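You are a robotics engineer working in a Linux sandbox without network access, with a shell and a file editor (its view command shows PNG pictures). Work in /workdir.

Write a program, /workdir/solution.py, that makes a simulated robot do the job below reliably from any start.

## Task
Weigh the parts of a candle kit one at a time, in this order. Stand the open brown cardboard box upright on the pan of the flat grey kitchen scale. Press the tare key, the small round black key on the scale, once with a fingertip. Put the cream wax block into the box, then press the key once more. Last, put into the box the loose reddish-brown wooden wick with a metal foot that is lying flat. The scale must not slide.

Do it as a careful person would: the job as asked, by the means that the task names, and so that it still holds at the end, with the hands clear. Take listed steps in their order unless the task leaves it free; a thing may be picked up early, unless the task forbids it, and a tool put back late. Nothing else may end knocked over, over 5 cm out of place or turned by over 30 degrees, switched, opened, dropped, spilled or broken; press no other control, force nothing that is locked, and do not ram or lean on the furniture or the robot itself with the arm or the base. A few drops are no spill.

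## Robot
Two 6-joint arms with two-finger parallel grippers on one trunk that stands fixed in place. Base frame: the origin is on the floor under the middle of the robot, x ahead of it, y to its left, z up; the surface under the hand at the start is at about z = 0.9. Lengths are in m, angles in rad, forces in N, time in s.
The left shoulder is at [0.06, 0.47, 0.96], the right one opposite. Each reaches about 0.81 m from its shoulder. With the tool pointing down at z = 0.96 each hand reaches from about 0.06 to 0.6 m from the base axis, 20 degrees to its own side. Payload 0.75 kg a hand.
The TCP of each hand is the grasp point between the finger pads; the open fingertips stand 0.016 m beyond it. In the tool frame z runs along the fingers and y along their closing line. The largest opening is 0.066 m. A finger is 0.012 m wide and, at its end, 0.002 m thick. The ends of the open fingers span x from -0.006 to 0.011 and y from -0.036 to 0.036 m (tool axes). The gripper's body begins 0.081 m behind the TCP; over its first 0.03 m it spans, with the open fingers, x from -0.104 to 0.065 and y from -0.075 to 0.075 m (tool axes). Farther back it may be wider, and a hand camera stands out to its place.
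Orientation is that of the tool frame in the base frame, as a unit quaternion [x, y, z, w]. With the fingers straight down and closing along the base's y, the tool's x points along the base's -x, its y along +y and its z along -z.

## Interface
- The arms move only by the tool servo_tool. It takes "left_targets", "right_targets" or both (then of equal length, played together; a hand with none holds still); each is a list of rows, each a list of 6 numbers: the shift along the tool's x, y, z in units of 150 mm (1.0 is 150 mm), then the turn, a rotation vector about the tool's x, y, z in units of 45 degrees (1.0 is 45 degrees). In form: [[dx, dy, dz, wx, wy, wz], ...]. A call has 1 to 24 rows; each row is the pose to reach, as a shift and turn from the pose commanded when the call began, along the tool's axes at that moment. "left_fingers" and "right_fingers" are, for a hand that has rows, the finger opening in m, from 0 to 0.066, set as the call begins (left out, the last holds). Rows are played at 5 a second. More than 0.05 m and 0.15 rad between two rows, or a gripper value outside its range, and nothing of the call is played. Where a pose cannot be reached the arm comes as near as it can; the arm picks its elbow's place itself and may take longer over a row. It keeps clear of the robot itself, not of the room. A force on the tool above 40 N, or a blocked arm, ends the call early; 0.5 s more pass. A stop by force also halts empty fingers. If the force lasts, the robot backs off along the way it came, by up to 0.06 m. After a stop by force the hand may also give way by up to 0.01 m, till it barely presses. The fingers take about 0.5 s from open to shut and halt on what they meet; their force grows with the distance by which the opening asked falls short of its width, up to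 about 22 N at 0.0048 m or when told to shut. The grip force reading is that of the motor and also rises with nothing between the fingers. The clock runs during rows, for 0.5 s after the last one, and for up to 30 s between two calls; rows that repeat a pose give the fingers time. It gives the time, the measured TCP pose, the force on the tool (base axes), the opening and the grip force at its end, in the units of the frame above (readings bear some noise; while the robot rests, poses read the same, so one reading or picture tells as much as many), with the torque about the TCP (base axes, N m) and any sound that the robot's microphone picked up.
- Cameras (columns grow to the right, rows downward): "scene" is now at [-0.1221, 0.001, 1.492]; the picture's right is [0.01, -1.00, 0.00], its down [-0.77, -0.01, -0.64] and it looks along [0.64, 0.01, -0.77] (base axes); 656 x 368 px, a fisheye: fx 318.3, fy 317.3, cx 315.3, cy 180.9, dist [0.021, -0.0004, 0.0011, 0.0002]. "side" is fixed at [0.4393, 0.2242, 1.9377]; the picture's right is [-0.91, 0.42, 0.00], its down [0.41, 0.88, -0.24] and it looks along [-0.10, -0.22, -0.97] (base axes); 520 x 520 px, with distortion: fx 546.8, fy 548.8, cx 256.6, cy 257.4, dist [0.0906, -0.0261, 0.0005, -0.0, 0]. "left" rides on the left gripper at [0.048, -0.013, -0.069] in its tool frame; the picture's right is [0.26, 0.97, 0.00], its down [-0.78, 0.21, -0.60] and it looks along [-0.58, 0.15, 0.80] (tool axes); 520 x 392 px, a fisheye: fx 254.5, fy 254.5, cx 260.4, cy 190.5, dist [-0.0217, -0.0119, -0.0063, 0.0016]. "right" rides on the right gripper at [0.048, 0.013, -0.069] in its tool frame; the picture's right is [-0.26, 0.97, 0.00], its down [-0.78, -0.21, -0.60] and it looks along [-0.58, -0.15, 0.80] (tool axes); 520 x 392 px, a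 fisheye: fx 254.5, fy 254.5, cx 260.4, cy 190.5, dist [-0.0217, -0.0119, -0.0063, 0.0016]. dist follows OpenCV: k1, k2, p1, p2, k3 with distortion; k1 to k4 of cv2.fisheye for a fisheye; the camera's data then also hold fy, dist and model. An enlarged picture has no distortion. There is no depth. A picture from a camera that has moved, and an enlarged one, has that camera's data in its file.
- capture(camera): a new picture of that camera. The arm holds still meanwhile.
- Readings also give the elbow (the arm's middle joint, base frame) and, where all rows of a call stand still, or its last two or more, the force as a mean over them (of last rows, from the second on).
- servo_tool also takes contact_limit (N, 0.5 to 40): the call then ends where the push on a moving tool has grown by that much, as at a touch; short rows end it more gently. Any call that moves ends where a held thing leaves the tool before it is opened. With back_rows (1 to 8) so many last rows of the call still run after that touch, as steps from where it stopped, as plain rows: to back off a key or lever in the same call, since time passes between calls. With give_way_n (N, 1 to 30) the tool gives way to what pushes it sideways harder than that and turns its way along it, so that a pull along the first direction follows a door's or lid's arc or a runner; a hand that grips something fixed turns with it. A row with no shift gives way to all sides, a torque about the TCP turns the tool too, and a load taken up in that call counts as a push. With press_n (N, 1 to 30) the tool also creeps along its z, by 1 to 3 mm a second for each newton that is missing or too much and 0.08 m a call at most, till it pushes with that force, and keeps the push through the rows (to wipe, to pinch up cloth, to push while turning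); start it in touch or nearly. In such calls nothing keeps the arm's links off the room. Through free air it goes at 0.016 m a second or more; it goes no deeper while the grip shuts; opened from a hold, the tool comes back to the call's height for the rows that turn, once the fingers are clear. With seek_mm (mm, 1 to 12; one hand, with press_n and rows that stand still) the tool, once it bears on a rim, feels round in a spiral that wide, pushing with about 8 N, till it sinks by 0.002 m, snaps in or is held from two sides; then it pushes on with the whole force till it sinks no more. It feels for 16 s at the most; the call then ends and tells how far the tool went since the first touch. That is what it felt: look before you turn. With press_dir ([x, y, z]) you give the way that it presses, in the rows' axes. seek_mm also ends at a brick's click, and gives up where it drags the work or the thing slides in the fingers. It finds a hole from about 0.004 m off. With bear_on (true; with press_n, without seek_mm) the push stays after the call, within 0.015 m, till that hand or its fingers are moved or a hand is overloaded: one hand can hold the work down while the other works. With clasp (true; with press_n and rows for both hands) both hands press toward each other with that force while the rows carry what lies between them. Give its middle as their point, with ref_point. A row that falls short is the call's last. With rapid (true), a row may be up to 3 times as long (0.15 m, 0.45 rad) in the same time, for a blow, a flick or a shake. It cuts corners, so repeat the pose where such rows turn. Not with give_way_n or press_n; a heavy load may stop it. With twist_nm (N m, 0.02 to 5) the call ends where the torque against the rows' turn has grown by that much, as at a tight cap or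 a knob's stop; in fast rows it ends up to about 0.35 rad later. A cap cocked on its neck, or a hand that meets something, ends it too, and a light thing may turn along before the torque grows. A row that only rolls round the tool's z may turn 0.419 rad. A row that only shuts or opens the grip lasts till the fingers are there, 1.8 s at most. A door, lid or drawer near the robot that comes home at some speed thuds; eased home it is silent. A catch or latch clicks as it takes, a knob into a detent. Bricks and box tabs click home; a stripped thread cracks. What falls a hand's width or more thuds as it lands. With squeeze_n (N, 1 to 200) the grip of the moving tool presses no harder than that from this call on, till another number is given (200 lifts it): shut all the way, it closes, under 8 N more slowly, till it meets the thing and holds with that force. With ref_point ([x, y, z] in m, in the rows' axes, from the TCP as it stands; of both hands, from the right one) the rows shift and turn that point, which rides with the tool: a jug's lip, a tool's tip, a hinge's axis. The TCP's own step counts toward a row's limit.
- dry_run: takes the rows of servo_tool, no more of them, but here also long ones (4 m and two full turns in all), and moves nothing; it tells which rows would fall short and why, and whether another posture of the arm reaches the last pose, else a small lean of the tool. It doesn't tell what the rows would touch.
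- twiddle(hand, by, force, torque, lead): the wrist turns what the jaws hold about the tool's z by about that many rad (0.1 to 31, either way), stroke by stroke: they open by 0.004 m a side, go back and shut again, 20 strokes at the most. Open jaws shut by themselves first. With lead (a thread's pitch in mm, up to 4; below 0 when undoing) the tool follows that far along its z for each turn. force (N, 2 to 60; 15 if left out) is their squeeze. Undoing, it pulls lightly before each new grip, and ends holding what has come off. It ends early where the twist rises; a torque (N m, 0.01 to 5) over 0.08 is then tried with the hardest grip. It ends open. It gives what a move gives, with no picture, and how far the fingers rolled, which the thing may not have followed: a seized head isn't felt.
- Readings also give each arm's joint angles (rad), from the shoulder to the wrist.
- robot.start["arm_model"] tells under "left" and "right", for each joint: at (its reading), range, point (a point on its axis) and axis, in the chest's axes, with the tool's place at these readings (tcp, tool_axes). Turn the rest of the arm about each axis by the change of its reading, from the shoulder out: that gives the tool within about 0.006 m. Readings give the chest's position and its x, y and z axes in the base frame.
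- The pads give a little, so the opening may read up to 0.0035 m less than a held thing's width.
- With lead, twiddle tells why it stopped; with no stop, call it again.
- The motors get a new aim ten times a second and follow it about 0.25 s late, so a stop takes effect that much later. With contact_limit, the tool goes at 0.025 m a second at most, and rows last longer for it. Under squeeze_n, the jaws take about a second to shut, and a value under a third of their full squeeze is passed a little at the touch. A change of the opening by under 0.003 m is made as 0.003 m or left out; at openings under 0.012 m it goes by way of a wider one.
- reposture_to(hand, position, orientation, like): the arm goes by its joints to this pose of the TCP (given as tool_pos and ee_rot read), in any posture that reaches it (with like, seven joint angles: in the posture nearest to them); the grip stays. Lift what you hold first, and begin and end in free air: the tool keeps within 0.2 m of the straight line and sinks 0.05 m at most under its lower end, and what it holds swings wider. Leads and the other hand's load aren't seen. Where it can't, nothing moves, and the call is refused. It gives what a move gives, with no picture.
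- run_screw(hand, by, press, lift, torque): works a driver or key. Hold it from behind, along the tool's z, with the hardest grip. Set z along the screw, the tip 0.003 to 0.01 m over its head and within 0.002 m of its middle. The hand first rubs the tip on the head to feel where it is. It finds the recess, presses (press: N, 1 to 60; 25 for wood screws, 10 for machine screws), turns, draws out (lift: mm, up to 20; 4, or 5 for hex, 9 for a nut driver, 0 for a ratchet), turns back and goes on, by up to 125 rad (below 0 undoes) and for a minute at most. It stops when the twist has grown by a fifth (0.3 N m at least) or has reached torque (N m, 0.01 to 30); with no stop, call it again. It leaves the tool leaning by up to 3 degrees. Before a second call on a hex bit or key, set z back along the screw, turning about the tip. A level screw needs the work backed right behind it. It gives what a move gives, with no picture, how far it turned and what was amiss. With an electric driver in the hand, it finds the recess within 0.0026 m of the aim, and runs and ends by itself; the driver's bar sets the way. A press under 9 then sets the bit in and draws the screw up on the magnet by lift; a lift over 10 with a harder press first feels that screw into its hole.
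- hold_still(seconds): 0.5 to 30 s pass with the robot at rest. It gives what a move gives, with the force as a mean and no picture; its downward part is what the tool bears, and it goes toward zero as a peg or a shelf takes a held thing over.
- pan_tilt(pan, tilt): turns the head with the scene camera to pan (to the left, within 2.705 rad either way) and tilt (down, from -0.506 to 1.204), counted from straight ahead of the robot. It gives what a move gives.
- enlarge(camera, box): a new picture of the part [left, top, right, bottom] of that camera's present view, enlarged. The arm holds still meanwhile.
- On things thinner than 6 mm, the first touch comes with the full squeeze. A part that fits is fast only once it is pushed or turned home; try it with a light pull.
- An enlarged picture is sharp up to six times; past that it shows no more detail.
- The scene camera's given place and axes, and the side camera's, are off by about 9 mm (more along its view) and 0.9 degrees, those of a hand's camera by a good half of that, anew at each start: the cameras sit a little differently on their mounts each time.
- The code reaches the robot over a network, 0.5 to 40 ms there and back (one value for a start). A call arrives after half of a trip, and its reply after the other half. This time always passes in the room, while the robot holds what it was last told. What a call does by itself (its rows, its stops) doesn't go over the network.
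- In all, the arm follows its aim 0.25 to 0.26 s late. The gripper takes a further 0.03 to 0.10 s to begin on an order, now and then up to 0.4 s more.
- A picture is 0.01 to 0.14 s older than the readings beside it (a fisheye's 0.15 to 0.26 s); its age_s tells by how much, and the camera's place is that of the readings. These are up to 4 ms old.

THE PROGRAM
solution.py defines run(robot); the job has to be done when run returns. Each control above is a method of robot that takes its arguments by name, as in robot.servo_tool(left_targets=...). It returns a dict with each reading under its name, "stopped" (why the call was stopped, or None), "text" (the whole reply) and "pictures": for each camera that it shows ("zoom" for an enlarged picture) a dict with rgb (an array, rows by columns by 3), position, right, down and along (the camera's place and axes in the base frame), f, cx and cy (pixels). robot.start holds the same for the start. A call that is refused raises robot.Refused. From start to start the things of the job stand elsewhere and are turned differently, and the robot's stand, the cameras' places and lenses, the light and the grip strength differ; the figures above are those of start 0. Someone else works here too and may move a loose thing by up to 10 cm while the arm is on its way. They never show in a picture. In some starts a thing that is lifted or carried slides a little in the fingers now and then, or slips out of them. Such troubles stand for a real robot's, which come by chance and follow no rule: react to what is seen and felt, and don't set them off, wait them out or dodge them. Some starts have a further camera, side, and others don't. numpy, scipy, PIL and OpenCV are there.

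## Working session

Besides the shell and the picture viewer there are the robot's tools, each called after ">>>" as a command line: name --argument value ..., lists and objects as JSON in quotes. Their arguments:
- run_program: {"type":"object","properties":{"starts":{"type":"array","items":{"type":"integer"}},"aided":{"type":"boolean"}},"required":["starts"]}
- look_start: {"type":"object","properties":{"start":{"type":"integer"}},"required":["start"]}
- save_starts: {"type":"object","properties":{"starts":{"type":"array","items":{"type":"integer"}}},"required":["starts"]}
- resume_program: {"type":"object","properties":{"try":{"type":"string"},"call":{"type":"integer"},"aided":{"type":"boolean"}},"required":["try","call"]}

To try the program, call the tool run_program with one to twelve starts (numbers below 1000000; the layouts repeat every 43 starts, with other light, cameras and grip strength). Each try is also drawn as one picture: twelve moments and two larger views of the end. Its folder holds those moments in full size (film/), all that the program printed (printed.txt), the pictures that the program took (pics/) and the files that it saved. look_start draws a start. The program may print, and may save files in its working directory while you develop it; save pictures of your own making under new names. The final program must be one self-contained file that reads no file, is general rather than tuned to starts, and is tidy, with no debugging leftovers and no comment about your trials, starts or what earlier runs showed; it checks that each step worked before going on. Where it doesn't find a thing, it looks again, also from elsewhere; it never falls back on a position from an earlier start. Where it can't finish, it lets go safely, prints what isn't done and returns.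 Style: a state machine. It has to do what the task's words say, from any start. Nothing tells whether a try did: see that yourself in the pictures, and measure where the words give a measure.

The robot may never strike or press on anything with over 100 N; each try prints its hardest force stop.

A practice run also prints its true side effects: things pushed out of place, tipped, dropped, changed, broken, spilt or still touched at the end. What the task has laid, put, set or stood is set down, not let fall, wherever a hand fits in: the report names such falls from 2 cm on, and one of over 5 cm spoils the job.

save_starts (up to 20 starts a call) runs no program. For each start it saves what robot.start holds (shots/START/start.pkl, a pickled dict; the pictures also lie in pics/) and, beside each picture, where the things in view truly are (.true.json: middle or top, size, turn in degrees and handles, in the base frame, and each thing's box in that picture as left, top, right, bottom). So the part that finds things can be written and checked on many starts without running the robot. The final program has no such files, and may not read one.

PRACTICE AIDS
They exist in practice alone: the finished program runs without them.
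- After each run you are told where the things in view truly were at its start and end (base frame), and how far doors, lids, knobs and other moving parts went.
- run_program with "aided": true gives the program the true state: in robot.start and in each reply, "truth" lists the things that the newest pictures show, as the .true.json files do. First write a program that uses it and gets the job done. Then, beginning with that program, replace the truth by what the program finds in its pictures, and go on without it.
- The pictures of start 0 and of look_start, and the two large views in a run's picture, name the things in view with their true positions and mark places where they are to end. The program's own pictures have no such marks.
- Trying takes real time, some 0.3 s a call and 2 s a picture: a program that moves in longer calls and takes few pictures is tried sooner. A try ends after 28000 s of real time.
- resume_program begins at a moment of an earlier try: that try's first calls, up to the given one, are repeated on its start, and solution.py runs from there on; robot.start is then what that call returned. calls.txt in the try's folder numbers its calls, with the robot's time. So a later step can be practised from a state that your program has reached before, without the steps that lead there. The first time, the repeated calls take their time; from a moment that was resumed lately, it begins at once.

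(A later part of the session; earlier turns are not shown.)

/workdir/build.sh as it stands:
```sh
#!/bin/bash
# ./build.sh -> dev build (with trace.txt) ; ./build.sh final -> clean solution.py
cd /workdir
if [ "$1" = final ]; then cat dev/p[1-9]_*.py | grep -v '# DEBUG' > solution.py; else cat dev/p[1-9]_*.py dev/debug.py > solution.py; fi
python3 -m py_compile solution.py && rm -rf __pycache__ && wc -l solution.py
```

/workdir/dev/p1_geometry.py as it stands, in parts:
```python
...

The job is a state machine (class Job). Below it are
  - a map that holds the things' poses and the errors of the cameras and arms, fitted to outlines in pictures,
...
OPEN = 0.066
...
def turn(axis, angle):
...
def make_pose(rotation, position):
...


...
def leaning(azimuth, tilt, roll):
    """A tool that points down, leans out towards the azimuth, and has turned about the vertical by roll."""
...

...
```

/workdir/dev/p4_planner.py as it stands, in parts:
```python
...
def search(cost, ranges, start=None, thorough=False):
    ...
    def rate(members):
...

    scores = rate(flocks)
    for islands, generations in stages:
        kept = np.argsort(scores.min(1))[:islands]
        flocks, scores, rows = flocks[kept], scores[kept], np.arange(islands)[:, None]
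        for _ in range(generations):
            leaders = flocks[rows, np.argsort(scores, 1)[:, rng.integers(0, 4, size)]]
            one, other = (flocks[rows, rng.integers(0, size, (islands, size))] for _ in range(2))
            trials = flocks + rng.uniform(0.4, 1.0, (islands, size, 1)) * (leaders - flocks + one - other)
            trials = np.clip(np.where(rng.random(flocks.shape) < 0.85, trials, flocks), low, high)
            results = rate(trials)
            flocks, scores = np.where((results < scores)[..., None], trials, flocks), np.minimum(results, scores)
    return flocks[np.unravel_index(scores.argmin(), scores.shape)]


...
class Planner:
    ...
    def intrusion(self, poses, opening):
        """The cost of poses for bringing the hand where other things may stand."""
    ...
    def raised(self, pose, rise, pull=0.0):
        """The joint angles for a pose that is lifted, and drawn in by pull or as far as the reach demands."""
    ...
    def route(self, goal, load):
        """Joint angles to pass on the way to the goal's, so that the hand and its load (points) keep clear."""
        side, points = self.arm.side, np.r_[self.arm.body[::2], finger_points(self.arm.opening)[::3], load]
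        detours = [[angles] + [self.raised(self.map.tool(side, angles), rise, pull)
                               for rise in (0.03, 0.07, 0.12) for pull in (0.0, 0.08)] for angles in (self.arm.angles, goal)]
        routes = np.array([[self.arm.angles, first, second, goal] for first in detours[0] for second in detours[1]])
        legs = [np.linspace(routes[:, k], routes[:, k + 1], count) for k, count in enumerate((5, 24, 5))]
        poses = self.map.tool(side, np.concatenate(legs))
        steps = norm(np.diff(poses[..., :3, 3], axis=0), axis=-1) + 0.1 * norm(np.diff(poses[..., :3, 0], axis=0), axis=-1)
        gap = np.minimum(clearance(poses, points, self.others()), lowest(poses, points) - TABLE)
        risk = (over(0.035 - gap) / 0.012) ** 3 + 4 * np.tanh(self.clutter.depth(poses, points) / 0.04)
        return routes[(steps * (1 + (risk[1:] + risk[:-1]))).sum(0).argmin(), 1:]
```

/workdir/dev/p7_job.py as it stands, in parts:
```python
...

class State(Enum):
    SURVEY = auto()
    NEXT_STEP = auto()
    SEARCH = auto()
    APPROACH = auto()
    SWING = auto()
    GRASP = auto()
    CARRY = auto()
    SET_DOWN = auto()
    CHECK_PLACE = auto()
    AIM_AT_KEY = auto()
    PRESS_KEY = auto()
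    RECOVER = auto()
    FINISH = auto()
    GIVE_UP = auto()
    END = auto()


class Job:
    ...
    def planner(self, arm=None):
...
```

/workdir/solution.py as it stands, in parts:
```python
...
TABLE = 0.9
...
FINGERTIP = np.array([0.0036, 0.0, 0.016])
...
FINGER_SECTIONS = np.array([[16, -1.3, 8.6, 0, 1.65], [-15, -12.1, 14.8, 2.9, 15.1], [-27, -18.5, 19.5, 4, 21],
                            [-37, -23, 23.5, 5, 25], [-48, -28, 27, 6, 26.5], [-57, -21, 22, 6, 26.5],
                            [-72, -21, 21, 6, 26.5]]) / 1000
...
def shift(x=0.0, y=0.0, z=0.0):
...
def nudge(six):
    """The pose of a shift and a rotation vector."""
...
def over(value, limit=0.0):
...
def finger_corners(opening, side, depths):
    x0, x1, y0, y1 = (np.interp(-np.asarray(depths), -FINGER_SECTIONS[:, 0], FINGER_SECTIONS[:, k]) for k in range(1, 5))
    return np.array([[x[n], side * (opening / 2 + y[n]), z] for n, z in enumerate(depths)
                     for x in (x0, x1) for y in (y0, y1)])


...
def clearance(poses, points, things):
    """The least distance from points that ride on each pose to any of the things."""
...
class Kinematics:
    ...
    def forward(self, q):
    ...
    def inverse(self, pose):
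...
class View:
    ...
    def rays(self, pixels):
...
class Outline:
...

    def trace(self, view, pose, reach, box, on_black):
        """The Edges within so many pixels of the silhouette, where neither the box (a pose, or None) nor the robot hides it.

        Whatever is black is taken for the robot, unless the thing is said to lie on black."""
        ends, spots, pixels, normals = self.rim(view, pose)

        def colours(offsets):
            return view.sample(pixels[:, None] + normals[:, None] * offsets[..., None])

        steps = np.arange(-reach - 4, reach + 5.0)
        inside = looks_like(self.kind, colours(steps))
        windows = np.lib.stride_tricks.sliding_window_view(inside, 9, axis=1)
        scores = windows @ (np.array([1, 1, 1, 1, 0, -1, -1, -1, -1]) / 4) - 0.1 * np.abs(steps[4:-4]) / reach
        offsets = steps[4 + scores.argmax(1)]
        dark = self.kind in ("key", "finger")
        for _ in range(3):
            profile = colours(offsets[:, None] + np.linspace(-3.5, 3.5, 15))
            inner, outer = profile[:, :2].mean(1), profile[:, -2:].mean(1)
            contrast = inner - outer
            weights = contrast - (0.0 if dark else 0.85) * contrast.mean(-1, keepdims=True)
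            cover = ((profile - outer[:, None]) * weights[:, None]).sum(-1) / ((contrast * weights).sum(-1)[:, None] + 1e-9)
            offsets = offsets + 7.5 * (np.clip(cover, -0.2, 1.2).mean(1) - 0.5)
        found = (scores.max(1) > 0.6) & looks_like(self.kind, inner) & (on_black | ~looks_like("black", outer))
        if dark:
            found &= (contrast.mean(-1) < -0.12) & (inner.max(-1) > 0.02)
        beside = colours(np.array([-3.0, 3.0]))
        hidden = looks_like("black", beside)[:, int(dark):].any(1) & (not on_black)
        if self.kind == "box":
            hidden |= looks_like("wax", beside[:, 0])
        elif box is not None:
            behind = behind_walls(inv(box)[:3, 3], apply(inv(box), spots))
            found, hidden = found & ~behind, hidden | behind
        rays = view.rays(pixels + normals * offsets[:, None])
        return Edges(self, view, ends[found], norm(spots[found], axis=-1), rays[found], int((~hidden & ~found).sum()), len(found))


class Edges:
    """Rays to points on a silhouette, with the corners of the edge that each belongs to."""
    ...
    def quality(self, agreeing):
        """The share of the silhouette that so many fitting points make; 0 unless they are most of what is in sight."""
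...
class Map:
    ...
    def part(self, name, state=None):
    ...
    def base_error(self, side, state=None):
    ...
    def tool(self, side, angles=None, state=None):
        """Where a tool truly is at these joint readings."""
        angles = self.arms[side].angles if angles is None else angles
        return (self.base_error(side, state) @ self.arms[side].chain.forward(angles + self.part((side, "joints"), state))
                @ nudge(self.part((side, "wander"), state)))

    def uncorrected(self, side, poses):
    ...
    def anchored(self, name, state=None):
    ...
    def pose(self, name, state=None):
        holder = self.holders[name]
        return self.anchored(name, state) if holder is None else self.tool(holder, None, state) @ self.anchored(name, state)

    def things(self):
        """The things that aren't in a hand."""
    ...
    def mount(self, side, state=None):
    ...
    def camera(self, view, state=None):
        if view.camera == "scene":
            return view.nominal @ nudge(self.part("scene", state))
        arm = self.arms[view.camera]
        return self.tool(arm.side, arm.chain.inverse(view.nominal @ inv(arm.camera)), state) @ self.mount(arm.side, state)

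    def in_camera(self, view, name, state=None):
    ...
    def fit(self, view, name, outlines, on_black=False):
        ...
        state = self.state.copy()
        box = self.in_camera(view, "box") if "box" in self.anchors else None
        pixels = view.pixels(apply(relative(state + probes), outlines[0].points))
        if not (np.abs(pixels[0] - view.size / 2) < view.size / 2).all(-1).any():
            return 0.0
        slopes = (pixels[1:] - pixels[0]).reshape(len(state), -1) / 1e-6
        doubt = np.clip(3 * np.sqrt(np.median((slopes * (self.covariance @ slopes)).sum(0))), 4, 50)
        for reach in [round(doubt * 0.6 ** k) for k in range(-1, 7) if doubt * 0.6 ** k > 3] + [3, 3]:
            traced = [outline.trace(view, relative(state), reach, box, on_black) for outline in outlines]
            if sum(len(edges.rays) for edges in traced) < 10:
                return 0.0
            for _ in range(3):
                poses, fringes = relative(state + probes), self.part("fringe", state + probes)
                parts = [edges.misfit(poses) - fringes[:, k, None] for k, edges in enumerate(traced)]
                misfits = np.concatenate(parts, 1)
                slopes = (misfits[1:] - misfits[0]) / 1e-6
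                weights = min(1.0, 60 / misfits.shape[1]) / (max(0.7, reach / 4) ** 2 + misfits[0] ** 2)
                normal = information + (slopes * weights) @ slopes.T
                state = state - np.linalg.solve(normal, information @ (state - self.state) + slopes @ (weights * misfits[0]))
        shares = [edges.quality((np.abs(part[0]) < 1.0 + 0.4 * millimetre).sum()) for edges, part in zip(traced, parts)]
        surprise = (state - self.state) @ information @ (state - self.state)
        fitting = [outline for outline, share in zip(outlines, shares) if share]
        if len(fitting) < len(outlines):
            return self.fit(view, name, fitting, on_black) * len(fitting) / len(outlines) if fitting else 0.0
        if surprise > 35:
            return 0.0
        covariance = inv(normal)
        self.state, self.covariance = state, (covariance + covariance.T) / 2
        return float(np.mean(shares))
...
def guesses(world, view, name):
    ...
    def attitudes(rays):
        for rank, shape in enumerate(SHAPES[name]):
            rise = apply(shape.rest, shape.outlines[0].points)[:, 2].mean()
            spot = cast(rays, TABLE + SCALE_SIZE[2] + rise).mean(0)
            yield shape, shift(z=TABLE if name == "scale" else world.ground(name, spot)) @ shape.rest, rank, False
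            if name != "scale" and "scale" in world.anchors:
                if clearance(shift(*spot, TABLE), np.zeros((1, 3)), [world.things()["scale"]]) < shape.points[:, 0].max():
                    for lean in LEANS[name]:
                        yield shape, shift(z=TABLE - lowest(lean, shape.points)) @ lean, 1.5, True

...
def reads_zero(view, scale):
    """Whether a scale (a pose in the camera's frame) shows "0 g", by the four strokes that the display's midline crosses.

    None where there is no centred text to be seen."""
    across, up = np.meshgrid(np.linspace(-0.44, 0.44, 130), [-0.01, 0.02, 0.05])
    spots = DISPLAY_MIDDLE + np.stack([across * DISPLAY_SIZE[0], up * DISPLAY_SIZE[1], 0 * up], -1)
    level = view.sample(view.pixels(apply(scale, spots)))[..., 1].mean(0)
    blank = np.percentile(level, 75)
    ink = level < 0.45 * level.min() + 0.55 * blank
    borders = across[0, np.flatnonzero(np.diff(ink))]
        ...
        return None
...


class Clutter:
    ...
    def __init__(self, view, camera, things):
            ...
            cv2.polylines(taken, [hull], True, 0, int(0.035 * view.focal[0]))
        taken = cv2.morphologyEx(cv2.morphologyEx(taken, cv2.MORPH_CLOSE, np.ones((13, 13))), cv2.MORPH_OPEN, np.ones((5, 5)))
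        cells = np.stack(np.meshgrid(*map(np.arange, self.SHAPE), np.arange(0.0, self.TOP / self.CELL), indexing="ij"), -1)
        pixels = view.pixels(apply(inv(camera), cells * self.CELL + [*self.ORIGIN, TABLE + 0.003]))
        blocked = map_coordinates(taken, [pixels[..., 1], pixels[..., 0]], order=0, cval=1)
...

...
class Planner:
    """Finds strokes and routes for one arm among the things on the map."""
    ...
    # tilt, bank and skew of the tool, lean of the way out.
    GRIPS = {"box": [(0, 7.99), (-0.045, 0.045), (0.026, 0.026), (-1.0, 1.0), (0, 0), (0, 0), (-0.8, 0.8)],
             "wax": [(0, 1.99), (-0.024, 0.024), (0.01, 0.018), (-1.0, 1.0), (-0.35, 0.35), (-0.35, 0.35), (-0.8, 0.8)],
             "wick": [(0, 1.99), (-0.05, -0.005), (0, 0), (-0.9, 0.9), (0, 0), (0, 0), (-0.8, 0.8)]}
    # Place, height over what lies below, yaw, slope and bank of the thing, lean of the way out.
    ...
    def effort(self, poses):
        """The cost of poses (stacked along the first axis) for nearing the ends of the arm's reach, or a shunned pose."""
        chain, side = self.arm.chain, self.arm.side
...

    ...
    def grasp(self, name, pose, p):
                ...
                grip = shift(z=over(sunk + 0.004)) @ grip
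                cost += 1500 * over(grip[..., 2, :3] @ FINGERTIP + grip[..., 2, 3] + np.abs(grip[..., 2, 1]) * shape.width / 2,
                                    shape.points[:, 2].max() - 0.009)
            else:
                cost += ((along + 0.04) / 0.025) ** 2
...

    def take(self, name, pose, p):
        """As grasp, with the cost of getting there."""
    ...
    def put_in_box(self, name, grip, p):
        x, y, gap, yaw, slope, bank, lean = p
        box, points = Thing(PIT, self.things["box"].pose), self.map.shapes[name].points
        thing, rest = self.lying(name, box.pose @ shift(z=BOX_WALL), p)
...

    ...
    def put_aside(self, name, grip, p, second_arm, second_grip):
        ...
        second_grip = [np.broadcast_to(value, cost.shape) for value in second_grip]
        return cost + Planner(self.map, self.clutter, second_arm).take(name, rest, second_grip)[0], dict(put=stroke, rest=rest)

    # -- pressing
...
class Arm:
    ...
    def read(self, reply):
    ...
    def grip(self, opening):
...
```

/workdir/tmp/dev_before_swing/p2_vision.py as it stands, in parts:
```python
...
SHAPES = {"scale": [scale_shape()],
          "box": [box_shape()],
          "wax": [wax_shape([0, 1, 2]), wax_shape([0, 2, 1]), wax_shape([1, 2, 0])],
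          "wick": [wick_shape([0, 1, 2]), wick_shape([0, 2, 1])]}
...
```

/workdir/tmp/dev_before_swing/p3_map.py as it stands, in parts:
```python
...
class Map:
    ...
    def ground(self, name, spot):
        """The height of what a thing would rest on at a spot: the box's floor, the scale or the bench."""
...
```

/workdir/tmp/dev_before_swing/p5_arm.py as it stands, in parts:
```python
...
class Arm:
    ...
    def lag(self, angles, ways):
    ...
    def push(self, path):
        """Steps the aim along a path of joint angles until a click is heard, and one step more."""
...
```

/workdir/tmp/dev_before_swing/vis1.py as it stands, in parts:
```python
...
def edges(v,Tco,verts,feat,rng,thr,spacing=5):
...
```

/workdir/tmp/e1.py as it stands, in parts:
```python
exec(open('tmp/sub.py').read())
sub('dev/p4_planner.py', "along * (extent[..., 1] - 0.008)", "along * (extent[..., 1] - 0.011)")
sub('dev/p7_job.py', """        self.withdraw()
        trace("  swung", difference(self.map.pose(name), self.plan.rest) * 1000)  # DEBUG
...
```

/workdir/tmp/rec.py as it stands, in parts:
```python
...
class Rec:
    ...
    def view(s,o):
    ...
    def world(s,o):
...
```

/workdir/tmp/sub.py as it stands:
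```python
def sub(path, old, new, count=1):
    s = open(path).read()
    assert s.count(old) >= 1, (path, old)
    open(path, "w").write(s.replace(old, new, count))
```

```bash
cd /workdir && cp -r dev tmp/dev_before_tidy && cat > tmp/e2.py <<'EOF'
exec(open('tmp/sub.py').read())
import re
g,v,m,p,a,e,j=[f'dev/{n}.py' for n in 'p1_geometry p2_vision p3_map p4_planner p5_arm p6_eyes p7_job'.split()]
sub(g,'''    x0, x1, y0, y1 = (np.interp(-np.asarray(depths), -FINGER_SECTIONS[:, 0], FINGER_SECTIONS[:, k]) for k in range(1, 5))
''','''    heights, *spans = FINGER_SECTIONS.T
    x0, x1, y0, y1 = (np.interp(-np.asarray(depths), -heights, span) for span in spans)
''')
sub(v,'''    def trace(self, view, pose, reach, box, on_black):
        """The Edges within so many pixels of the silhouette, where neither the box (a pose, or None) nor the robot hides it.

        Whatever is black is taken for the robot, unless the thing is said to lie on black."""''','''    def find_edges(self, view, pose, reach, box, on_black):
        """The Edges within so many pixels of the silhouette, where neither the box nor the robot hides it.

        The box is a pose, or None. Whatever is black is taken for the robot, unless the thing may lie on black."""''')
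sub(v,'''            cover = ((profile - outer[:, None]) * weights[:, None]).sum(-1) / ((contrast * weights).sum(-1)[:, None] + 1e-9)
''','''            full = (contrast * weights).sum(-1, keepdims=True) + 1e-9
            cover = ((profile - outer[:, None]) * weights[:, None]).sum(-1) / full
''')
sub(v,'''        return Edges(self, view, ends[found], norm(spots[found], axis=-1), rays[found], int((~hidden & ~found).sum()), len(found))
''','''        missing = int((~hidden & ~found).sum())
        return Edges(self, view, ends[found], norm(spots[found], axis=-1), rays[found], missing, len(found))
''')
sub(m,'''        return (self.base_error(side, state) @ self.arms[side].chain.forward(angles + self.part((side, "joints"), state))
                @ nudge(self.part((side, "wander"), state)))
''','''        modelled = self.arms[side].chain.forward(angles + self.part((side, "joints"), state))
        return self.base_error(side, state) @ modelled @ nudge(self.part((side, "wander"), state))
''')
sub(m,'''        holder = self.holders[name]
        return self.anchored(name, state) if holder is None else self.tool(holder, None, state) @ self.anchored(name, state)
''','''        holder, pose = self.holders[name], self.anchored(name, state)
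        return pose if holder is None else self.tool(holder, None, state) @ pose
''')
sub(m,'''        return self.tool(arm.side, arm.chain.inverse(view.nominal @ inv(arm.camera)), state) @ self.mount(arm.side, state)
''','''        angles = arm.chain.inverse(view.nominal @ inv(arm.camera))
        return self.tool(arm.side, angles, state) @ self.mount(arm.side, state)
''')
sub(m,'outline.trace(view','outline.find_edges(view')
sub(m,'''                state = state - np.linalg.solve(normal, information @ (state - self.state) + slopes @ (weights * misfits[0]))
        shares = [edges.quality((np.abs(part[0]) < 1.0 + 0.4 * millimetre).sum()) for edges, part in zip(traced, parts)]
''','''                gradient = information @ (state - self.state) + slopes @ (weights * misfits[0])
                state = state - np.linalg.solve(normal, gradient)
        shares = [edges.quality((np.abs(part[0]) < 1.0 + 0.4 * millimetre).sum()) for edges, part in zip(traced, parts)]
''')
sub(m,'''                if clearance(shift(*spot, TABLE), np.zeros((1, 3)), [world.things()["scale"]]) < shape.points[:, 0].max():
''','''                to_scale = clearance(shift(*spot, TABLE), np.zeros((1, 3)), [world.things()["scale"]])
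                if to_scale < shape.points[:, 0].max():
''')
sub(m,'''    """Whether a scale (a pose in the camera's frame) shows "0 g", by the four strokes that the display's midline crosses.

    None where there is no centred text to be seen."""''','''    """Whether a scale shows "0 g", by the four strokes that the display's midline crosses.

    The scale is a pose in the camera's frame. Returns None where there is no centred text to be seen."""''')
sub(m,'''        taken = cv2.morphologyEx(cv2.morphologyEx(taken, cv2.MORPH_CLOSE, np.ones((13, 13))), cv2.MORPH_OPEN, np.ones((5, 5)))
        cells = np.stack(np.meshgrid(*map(np.arange, self.SHAPE), np.arange(0.0, self.TOP / self.CELL), indexing="ij"), -1)
''','''        taken = cv2.morphologyEx(taken, cv2.MORPH_CLOSE, np.ones((13, 13)))
        taken = cv2.morphologyEx(taken, cv2.MORPH_OPEN, np.ones((5, 5)))
        levels = np.arange(0.0, self.TOP / self.CELL)
        cells = np.stack(np.meshgrid(*map(np.arange, self.SHAPE), levels, indexing="ij"), -1)
''')
sub(p,'''    GRIPS = {"box": [(0, 7.99), (-0.045, 0.045), (0.026, 0.026), (-1.0, 1.0), (0, 0), (0, 0), (-0.8, 0.8)],
             "wax": [(0, 1.99), (-0.024, 0.024), (0.01, 0.018), (-1.0, 1.0), (-0.35, 0.35), (-0.35, 0.35), (-0.8, 0.8)],
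''','''    GRIPS = {"box": [(0, 7.99), (-0.045, 0.045), (0.026, 0.026), (-1.0, 1.0), (0, 0), (0, 0), (-0.8, 0.8)],
             "wax": [(0, 1.99), (-0.024, 0.024), (0.01, 0.018), (-1.0, 1.0), (-0.35, 0.35), (-0.35, 0.35), (-0.8, 0.8)],
''')
sub(p,'''                cost += 1500 * over(grip[..., 2, :3] @ FINGERTIP + grip[..., 2, 3] + np.abs(grip[..., 2, 1]) * shape.width / 2,
                                    shape.points[:, 2].max() - 0.009)
''','''                upper_tip = grip[..., 2, :3] @ FINGERTIP + grip[..., 2, 3] + np.abs(grip[..., 2, 1]) * shape.width / 2
                cost += 1500 * over(upper_tip, shape.points[:, 2].max() - 0.009)
''')
sub(p,'''        x, y, gap, yaw, slope, bank, lean = p
        box, points''','''        x, y, gap, _, slope, bank, lean = p
        box, points''')
sub(p,'''        return cost + Planner(self.map, self.clutter, second_arm).take(name, rest, second_grip)[0], dict(put=stroke, rest=rest)
''','''        cost += Planner(self.map, self.clutter, second_arm).take(name, rest, second_grip)[0]
        return cost, dict(put=stroke, rest=rest)
''')
sub(p,'''        """The cost of poses (stacked along the first axis) for nearing the ends of the arm's reach, or a shunned pose."""''',
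'''        """The cost of poses (stacked along the first axis) for nearing the ends of the reach, or a shunned pose."""''')
open(p,'w').write(open('tmp/dev_p4.tmp').read()) if False else None
EOF
python3 tmp/e2.py && ./build.sh final && python3 - <<'EOF'
for i,l in enumerate(open('/workdir/solution.py').read().split('\n')):
    if len(l)>120: print(i+1,l)
EOF
```

```text
1760 solution.py
1091             eye = shift(*point) @ leaning(bearing + azimuth, tilt, bearing + roll) @ shift(z=-distance) @ turn("x", -0.2)
1094             return cost + 3 * planner.intrusion(pose, OPEN) + (tilt / 0.3) ** 2 + (distance / 0.1 - 2.8) ** 2, dict(look=pose)
1112                                for rise in (0.03, 0.07, 0.12) for pull in (0.0, 0.08)] for angles in (self.arm.angles, goal)]
1116         steps = norm(np.diff(poses[..., :3, 3], axis=0), axis=-1) + 0.1 * norm(np.diff(poses[..., :3, 0], axis=0), axis=-1)
1129     """Plays joint paths on one arm. Its joints lag their aims by their sag, and by friction against the way they turn."""
1144         self.pose = make_pose(Rotation.from_quat(reply[f"{self.side}_ee_rot"]).as_matrix(), reply[f"{self.side}_tool_pos"])
1157         return self.SAG + self.SAG_PER_LEVER * levers - ways * (self.FRICTION + self.FRICTION_PER_LEVER * np.abs(levers))
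1207         legs = np.stack([path[:-1] - self.lag(path[:-1], ways), path[1:] - self.lag(path[1:], ways)], 1)[np.any(ways, 1)]
1215         """Goes along a path. Friction alone can trip the force stop of a stretched arm, which goes on while it gains."""
1266         """Enters a thing on the map where it best fits pictures (if it was known: near there). Returns whether it fits."""
1454         """One grip for the whole way or, where that is too hard, a move or a push to a place that allows a better grip."""
1520         """Brings the fingers, shut, to the start of a press or push. Returns whether a thing stays in its place meanwhile."""
1573         return next((name for name in ("scale", "box", self.name) if name in SHAPES and name not in self.map.anchors), None)
```

```bash
cd /workdir && cat > tmp/e3.py <<'EOF'
exec(open('tmp/sub.py').read())
import re
g,v,m,p,a,e,j=[f'dev/{n}.py' for n in 'p1_geometry p2_vision p3_map p4_planner p5_arm p6_eyes p7_job'.split()]
sub(p,'''            eye = shift(*point) @ leaning(bearing + azimuth, tilt, bearing + roll) @ shift(z=-distance) @ turn("x", -0.2)
            pose = eye @ inv(planner.arm.camera)
''','''            gaze = shift(*point) @ leaning(bearing + azimuth, tilt, bearing + roll)
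            pose = gaze @ shift(z=-distance) @ turn("x", -0.2) @ inv(planner.arm.camera)
''')
sub(p,'''            return cost + 3 * planner.intrusion(pose, OPEN) + (tilt / 0.3) ** 2 + (distance / 0.1 - 2.8) ** 2, dict(look=pose)
''','''            cost += 3 * planner.intrusion(pose, OPEN) + (tilt / 0.3) ** 2 + (distance / 0.1 - 2.8) ** 2
            return cost, dict(look=pose)
''')
sub(p,'''        detours = [[angles] + [self.raised(self.map.tool(side, angles), rise, pull)
                               for rise in (0.03, 0.07, 0.12) for pull in (0.0, 0.08)] for angles in (self.arm.angles, goal)]
''','''        detours = [[angles] + [self.raised(self.map.tool(side, angles), rise, pull)
                               for rise in (0.03, 0.07, 0.12) for pull in (0.0, 0.08)]
                   for angles in (self.arm.angles, goal)]
''')
sub(p,'''        steps = norm(np.diff(poses[..., :3, 3], axis=0), axis=-1) + 0.1 * norm(np.diff(poses[..., :3, 0], axis=0), axis=-1)
''','''        changes = np.diff(poses, axis=0)
        steps = norm(changes[..., :3, 3], axis=-1) + 0.1 * norm(changes[..., :3, 0], axis=-1)
''')
sub(p,'''            trials = flocks + rng.uniform(0.4, 1.0, (islands, size, 1)) * (leaders - flocks + one - other)
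            trials = np.clip(np.where(rng.random(flocks.shape) < 0.85, trials, flocks), low, high)
            results = rate(trials)
            flocks, scores = np.where((results < scores)[..., None], trials, flocks), np.minimum(results, scores)
''','''            young = flocks + rng.uniform(0.4, 1.0, (islands, size, 1)) * (leaders - flocks + one - other)
            young = np.clip(np.where(rng.random(flocks.shape) < 0.85, young, flocks), low, high)
            results = rate(young)
            flocks, scores = np.where((results < scores)[..., None], young, flocks), np.minimum(results, scores)
''')
sub(a,'''"""Plays joint paths on one arm. Its joints lag their aims by their sag, and by friction against the way they turn."""''',
'''"""Plays joint paths on one arm. Its joints lag their aims by their sag, and by friction as they turn."""''')
sub(a,'''        self.pose = make_pose(Rotation.from_quat(reply[f"{self.side}_ee_rot"]).as_matrix(), reply[f"{self.side}_tool_pos"])
''','''        rotation = Rotation.from_quat(reply[f"{self.side}_ee_rot"]).as_matrix()
        self.pose = make_pose(rotation, reply[f"{self.side}_tool_pos"])
''')
sub(a,'''        return self.SAG + self.SAG_PER_LEVER * levers - ways * (self.FRICTION + self.FRICTION_PER_LEVER * np.abs(levers))
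''','''        friction = self.FRICTION + self.FRICTION_PER_LEVER * np.abs(levers)
        return self.SAG + self.SAG_PER_LEVER * levers - ways * friction
''')
sub(a,'''        legs = np.stack([path[:-1] - self.lag(path[:-1], ways), path[1:] - self.lag(path[1:], ways)], 1)[np.any(ways, 1)]
''','''        legs = np.stack([ends - self.lag(ends, ways) for ends in (path[:-1], path[1:])], 1)[np.any(ways, 1)]
''')
sub(a,'''"""Goes along a path. Friction alone can trip the force stop of a stretched arm, which goes on while it gains."""''',
'''"""Goes along a path. Friction alone can trip a stretched arm's force stop: it goes on while it gains ground."""''')
sub(e,'''"""Enters a thing on the map where it best fits pictures (if it was known: near there). Returns whether it fits."""''',
'''"""Maps a thing where it best fits pictures (if it was known: near there). Returns whether it fits."""''')
s=open(e).read(); open(e,'w').write(re.sub(r'\btrial\b','draft',s))
sub(j,'''"""One grip for the whole way or, where that is too hard, a move or a push to a place that allows a better grip."""''',
'''"""One grip for the whole way or, where that is too hard, a move or push to a place with a better grip."""''')
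sub(j,'''"""Brings the fingers, shut, to the start of a press or push. Returns whether a thing stays in its place meanwhile."""''',
'''"""Brings the shut fingers to the start of a press or push. Returns whether a thing keeps its place meanwhile."""''')
sub(j,'''        return next((name for name in ("scale", "box", self.name) if name in SHAPES and name not in self.map.anchors), None)
''','''        needed = [name for name in ("scale", "box", self.name) if name in SHAPES]
        return next((name for name in needed if name not in self.map.anchors), None)
''')
sub(j,'''class State(Enum):
    SURVEY = auto()
    NEXT_STEP = auto()
    SEARCH = auto()
    APPROACH = auto()
    SWING = auto()
    GRASP = auto()
    CARRY = auto()
    SET_DOWN = auto()
    CHECK_PLACE = auto()
    AIM_AT_KEY = auto()
    PRESS_KEY = auto()
    RECOVER = auto()
    FINISH = auto()
    GIVE_UP = auto()
    END = auto()
''','''class State(Enum):
    SURVEY = auto()         # find the things from the head
    NEXT_STEP = auto()      # see what the present step needs
    SEARCH = auto()         # look for a thing that is not on the map
    APPROACH = auto()       # choose an arm and a grip, and look at the thing from near by
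    SWING = auto()          # push a thing round that no grip reaches
    GRASP = auto()          # take it and lift it
    CARRY = auto()          # bring it over its goal
    SET_DOWN = auto()       # lower it and let go
    CHECK_PLACE = auto()    # see that it lies where it should
    AIM_AT_KEY = auto()     # bring a fingertip over the tare key
    PRESS_KEY = auto()      # press once, listen for the click and read the display
    RECOVER = auto()        # back out after a setback
    FINISH = auto()         # clear the hands and have a last look
    GIVE_UP = auto()        # let go safely and tell what is left
    END = auto()
''')
EOF
python3 tmp/e3.py && ./build.sh final && python3 tmp/lint.py
```

```text
1766 solution.py
unused [('survey', 1566), ('next_step', 1581), ('approach', 1619), ('carry', 1660), ('set_down', 1667), ('check_place', 1679), ('aim_at_key', 1694), ('press_key', 1703), ('recover', 1724), ('finish', 1737), ('give_up', 1747)]
undefined set()
long [(1525, 121)]
words []
```

```bash
cd /workdir && cat > tmp/e4.py <<'EOF'
exec(open('tmp/sub.py').read())
sub('dev/p7_job.py','''"""Brings the shut fingers to the start of a press or push. Returns whether a thing keeps its place meanwhile."""''',
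'''"""Brings the shut fingers to where a press or push begins. Returns whether a thing stays put meanwhile."""''')
sub('dev/p1_geometry.py','The job is a state machine (class Job). Below it are','The job is a state machine (class Job, at the end of the file). It rests on')
EOF
python3 tmp/e4.py && ./build.sh final && python3 tmp/lint.py && md5sum solution.py && cp solution.py tmp/final_v1.py
```

```text
1766 solution.py
unused [('survey', 1566), ('next_step', 1581), ('approach', 1619), ('carry', 1660), ('set_down', 1667), ('check_place', 1679), ('aim_at_key', 1694), ('press_key', 1703), ('recover', 1724), ('finish', 1737), ('give_up', 1747)]
undefined set()
long []
words []
40e4241f70e1ba9db3fcaccebe31c5c1  solution.py
```

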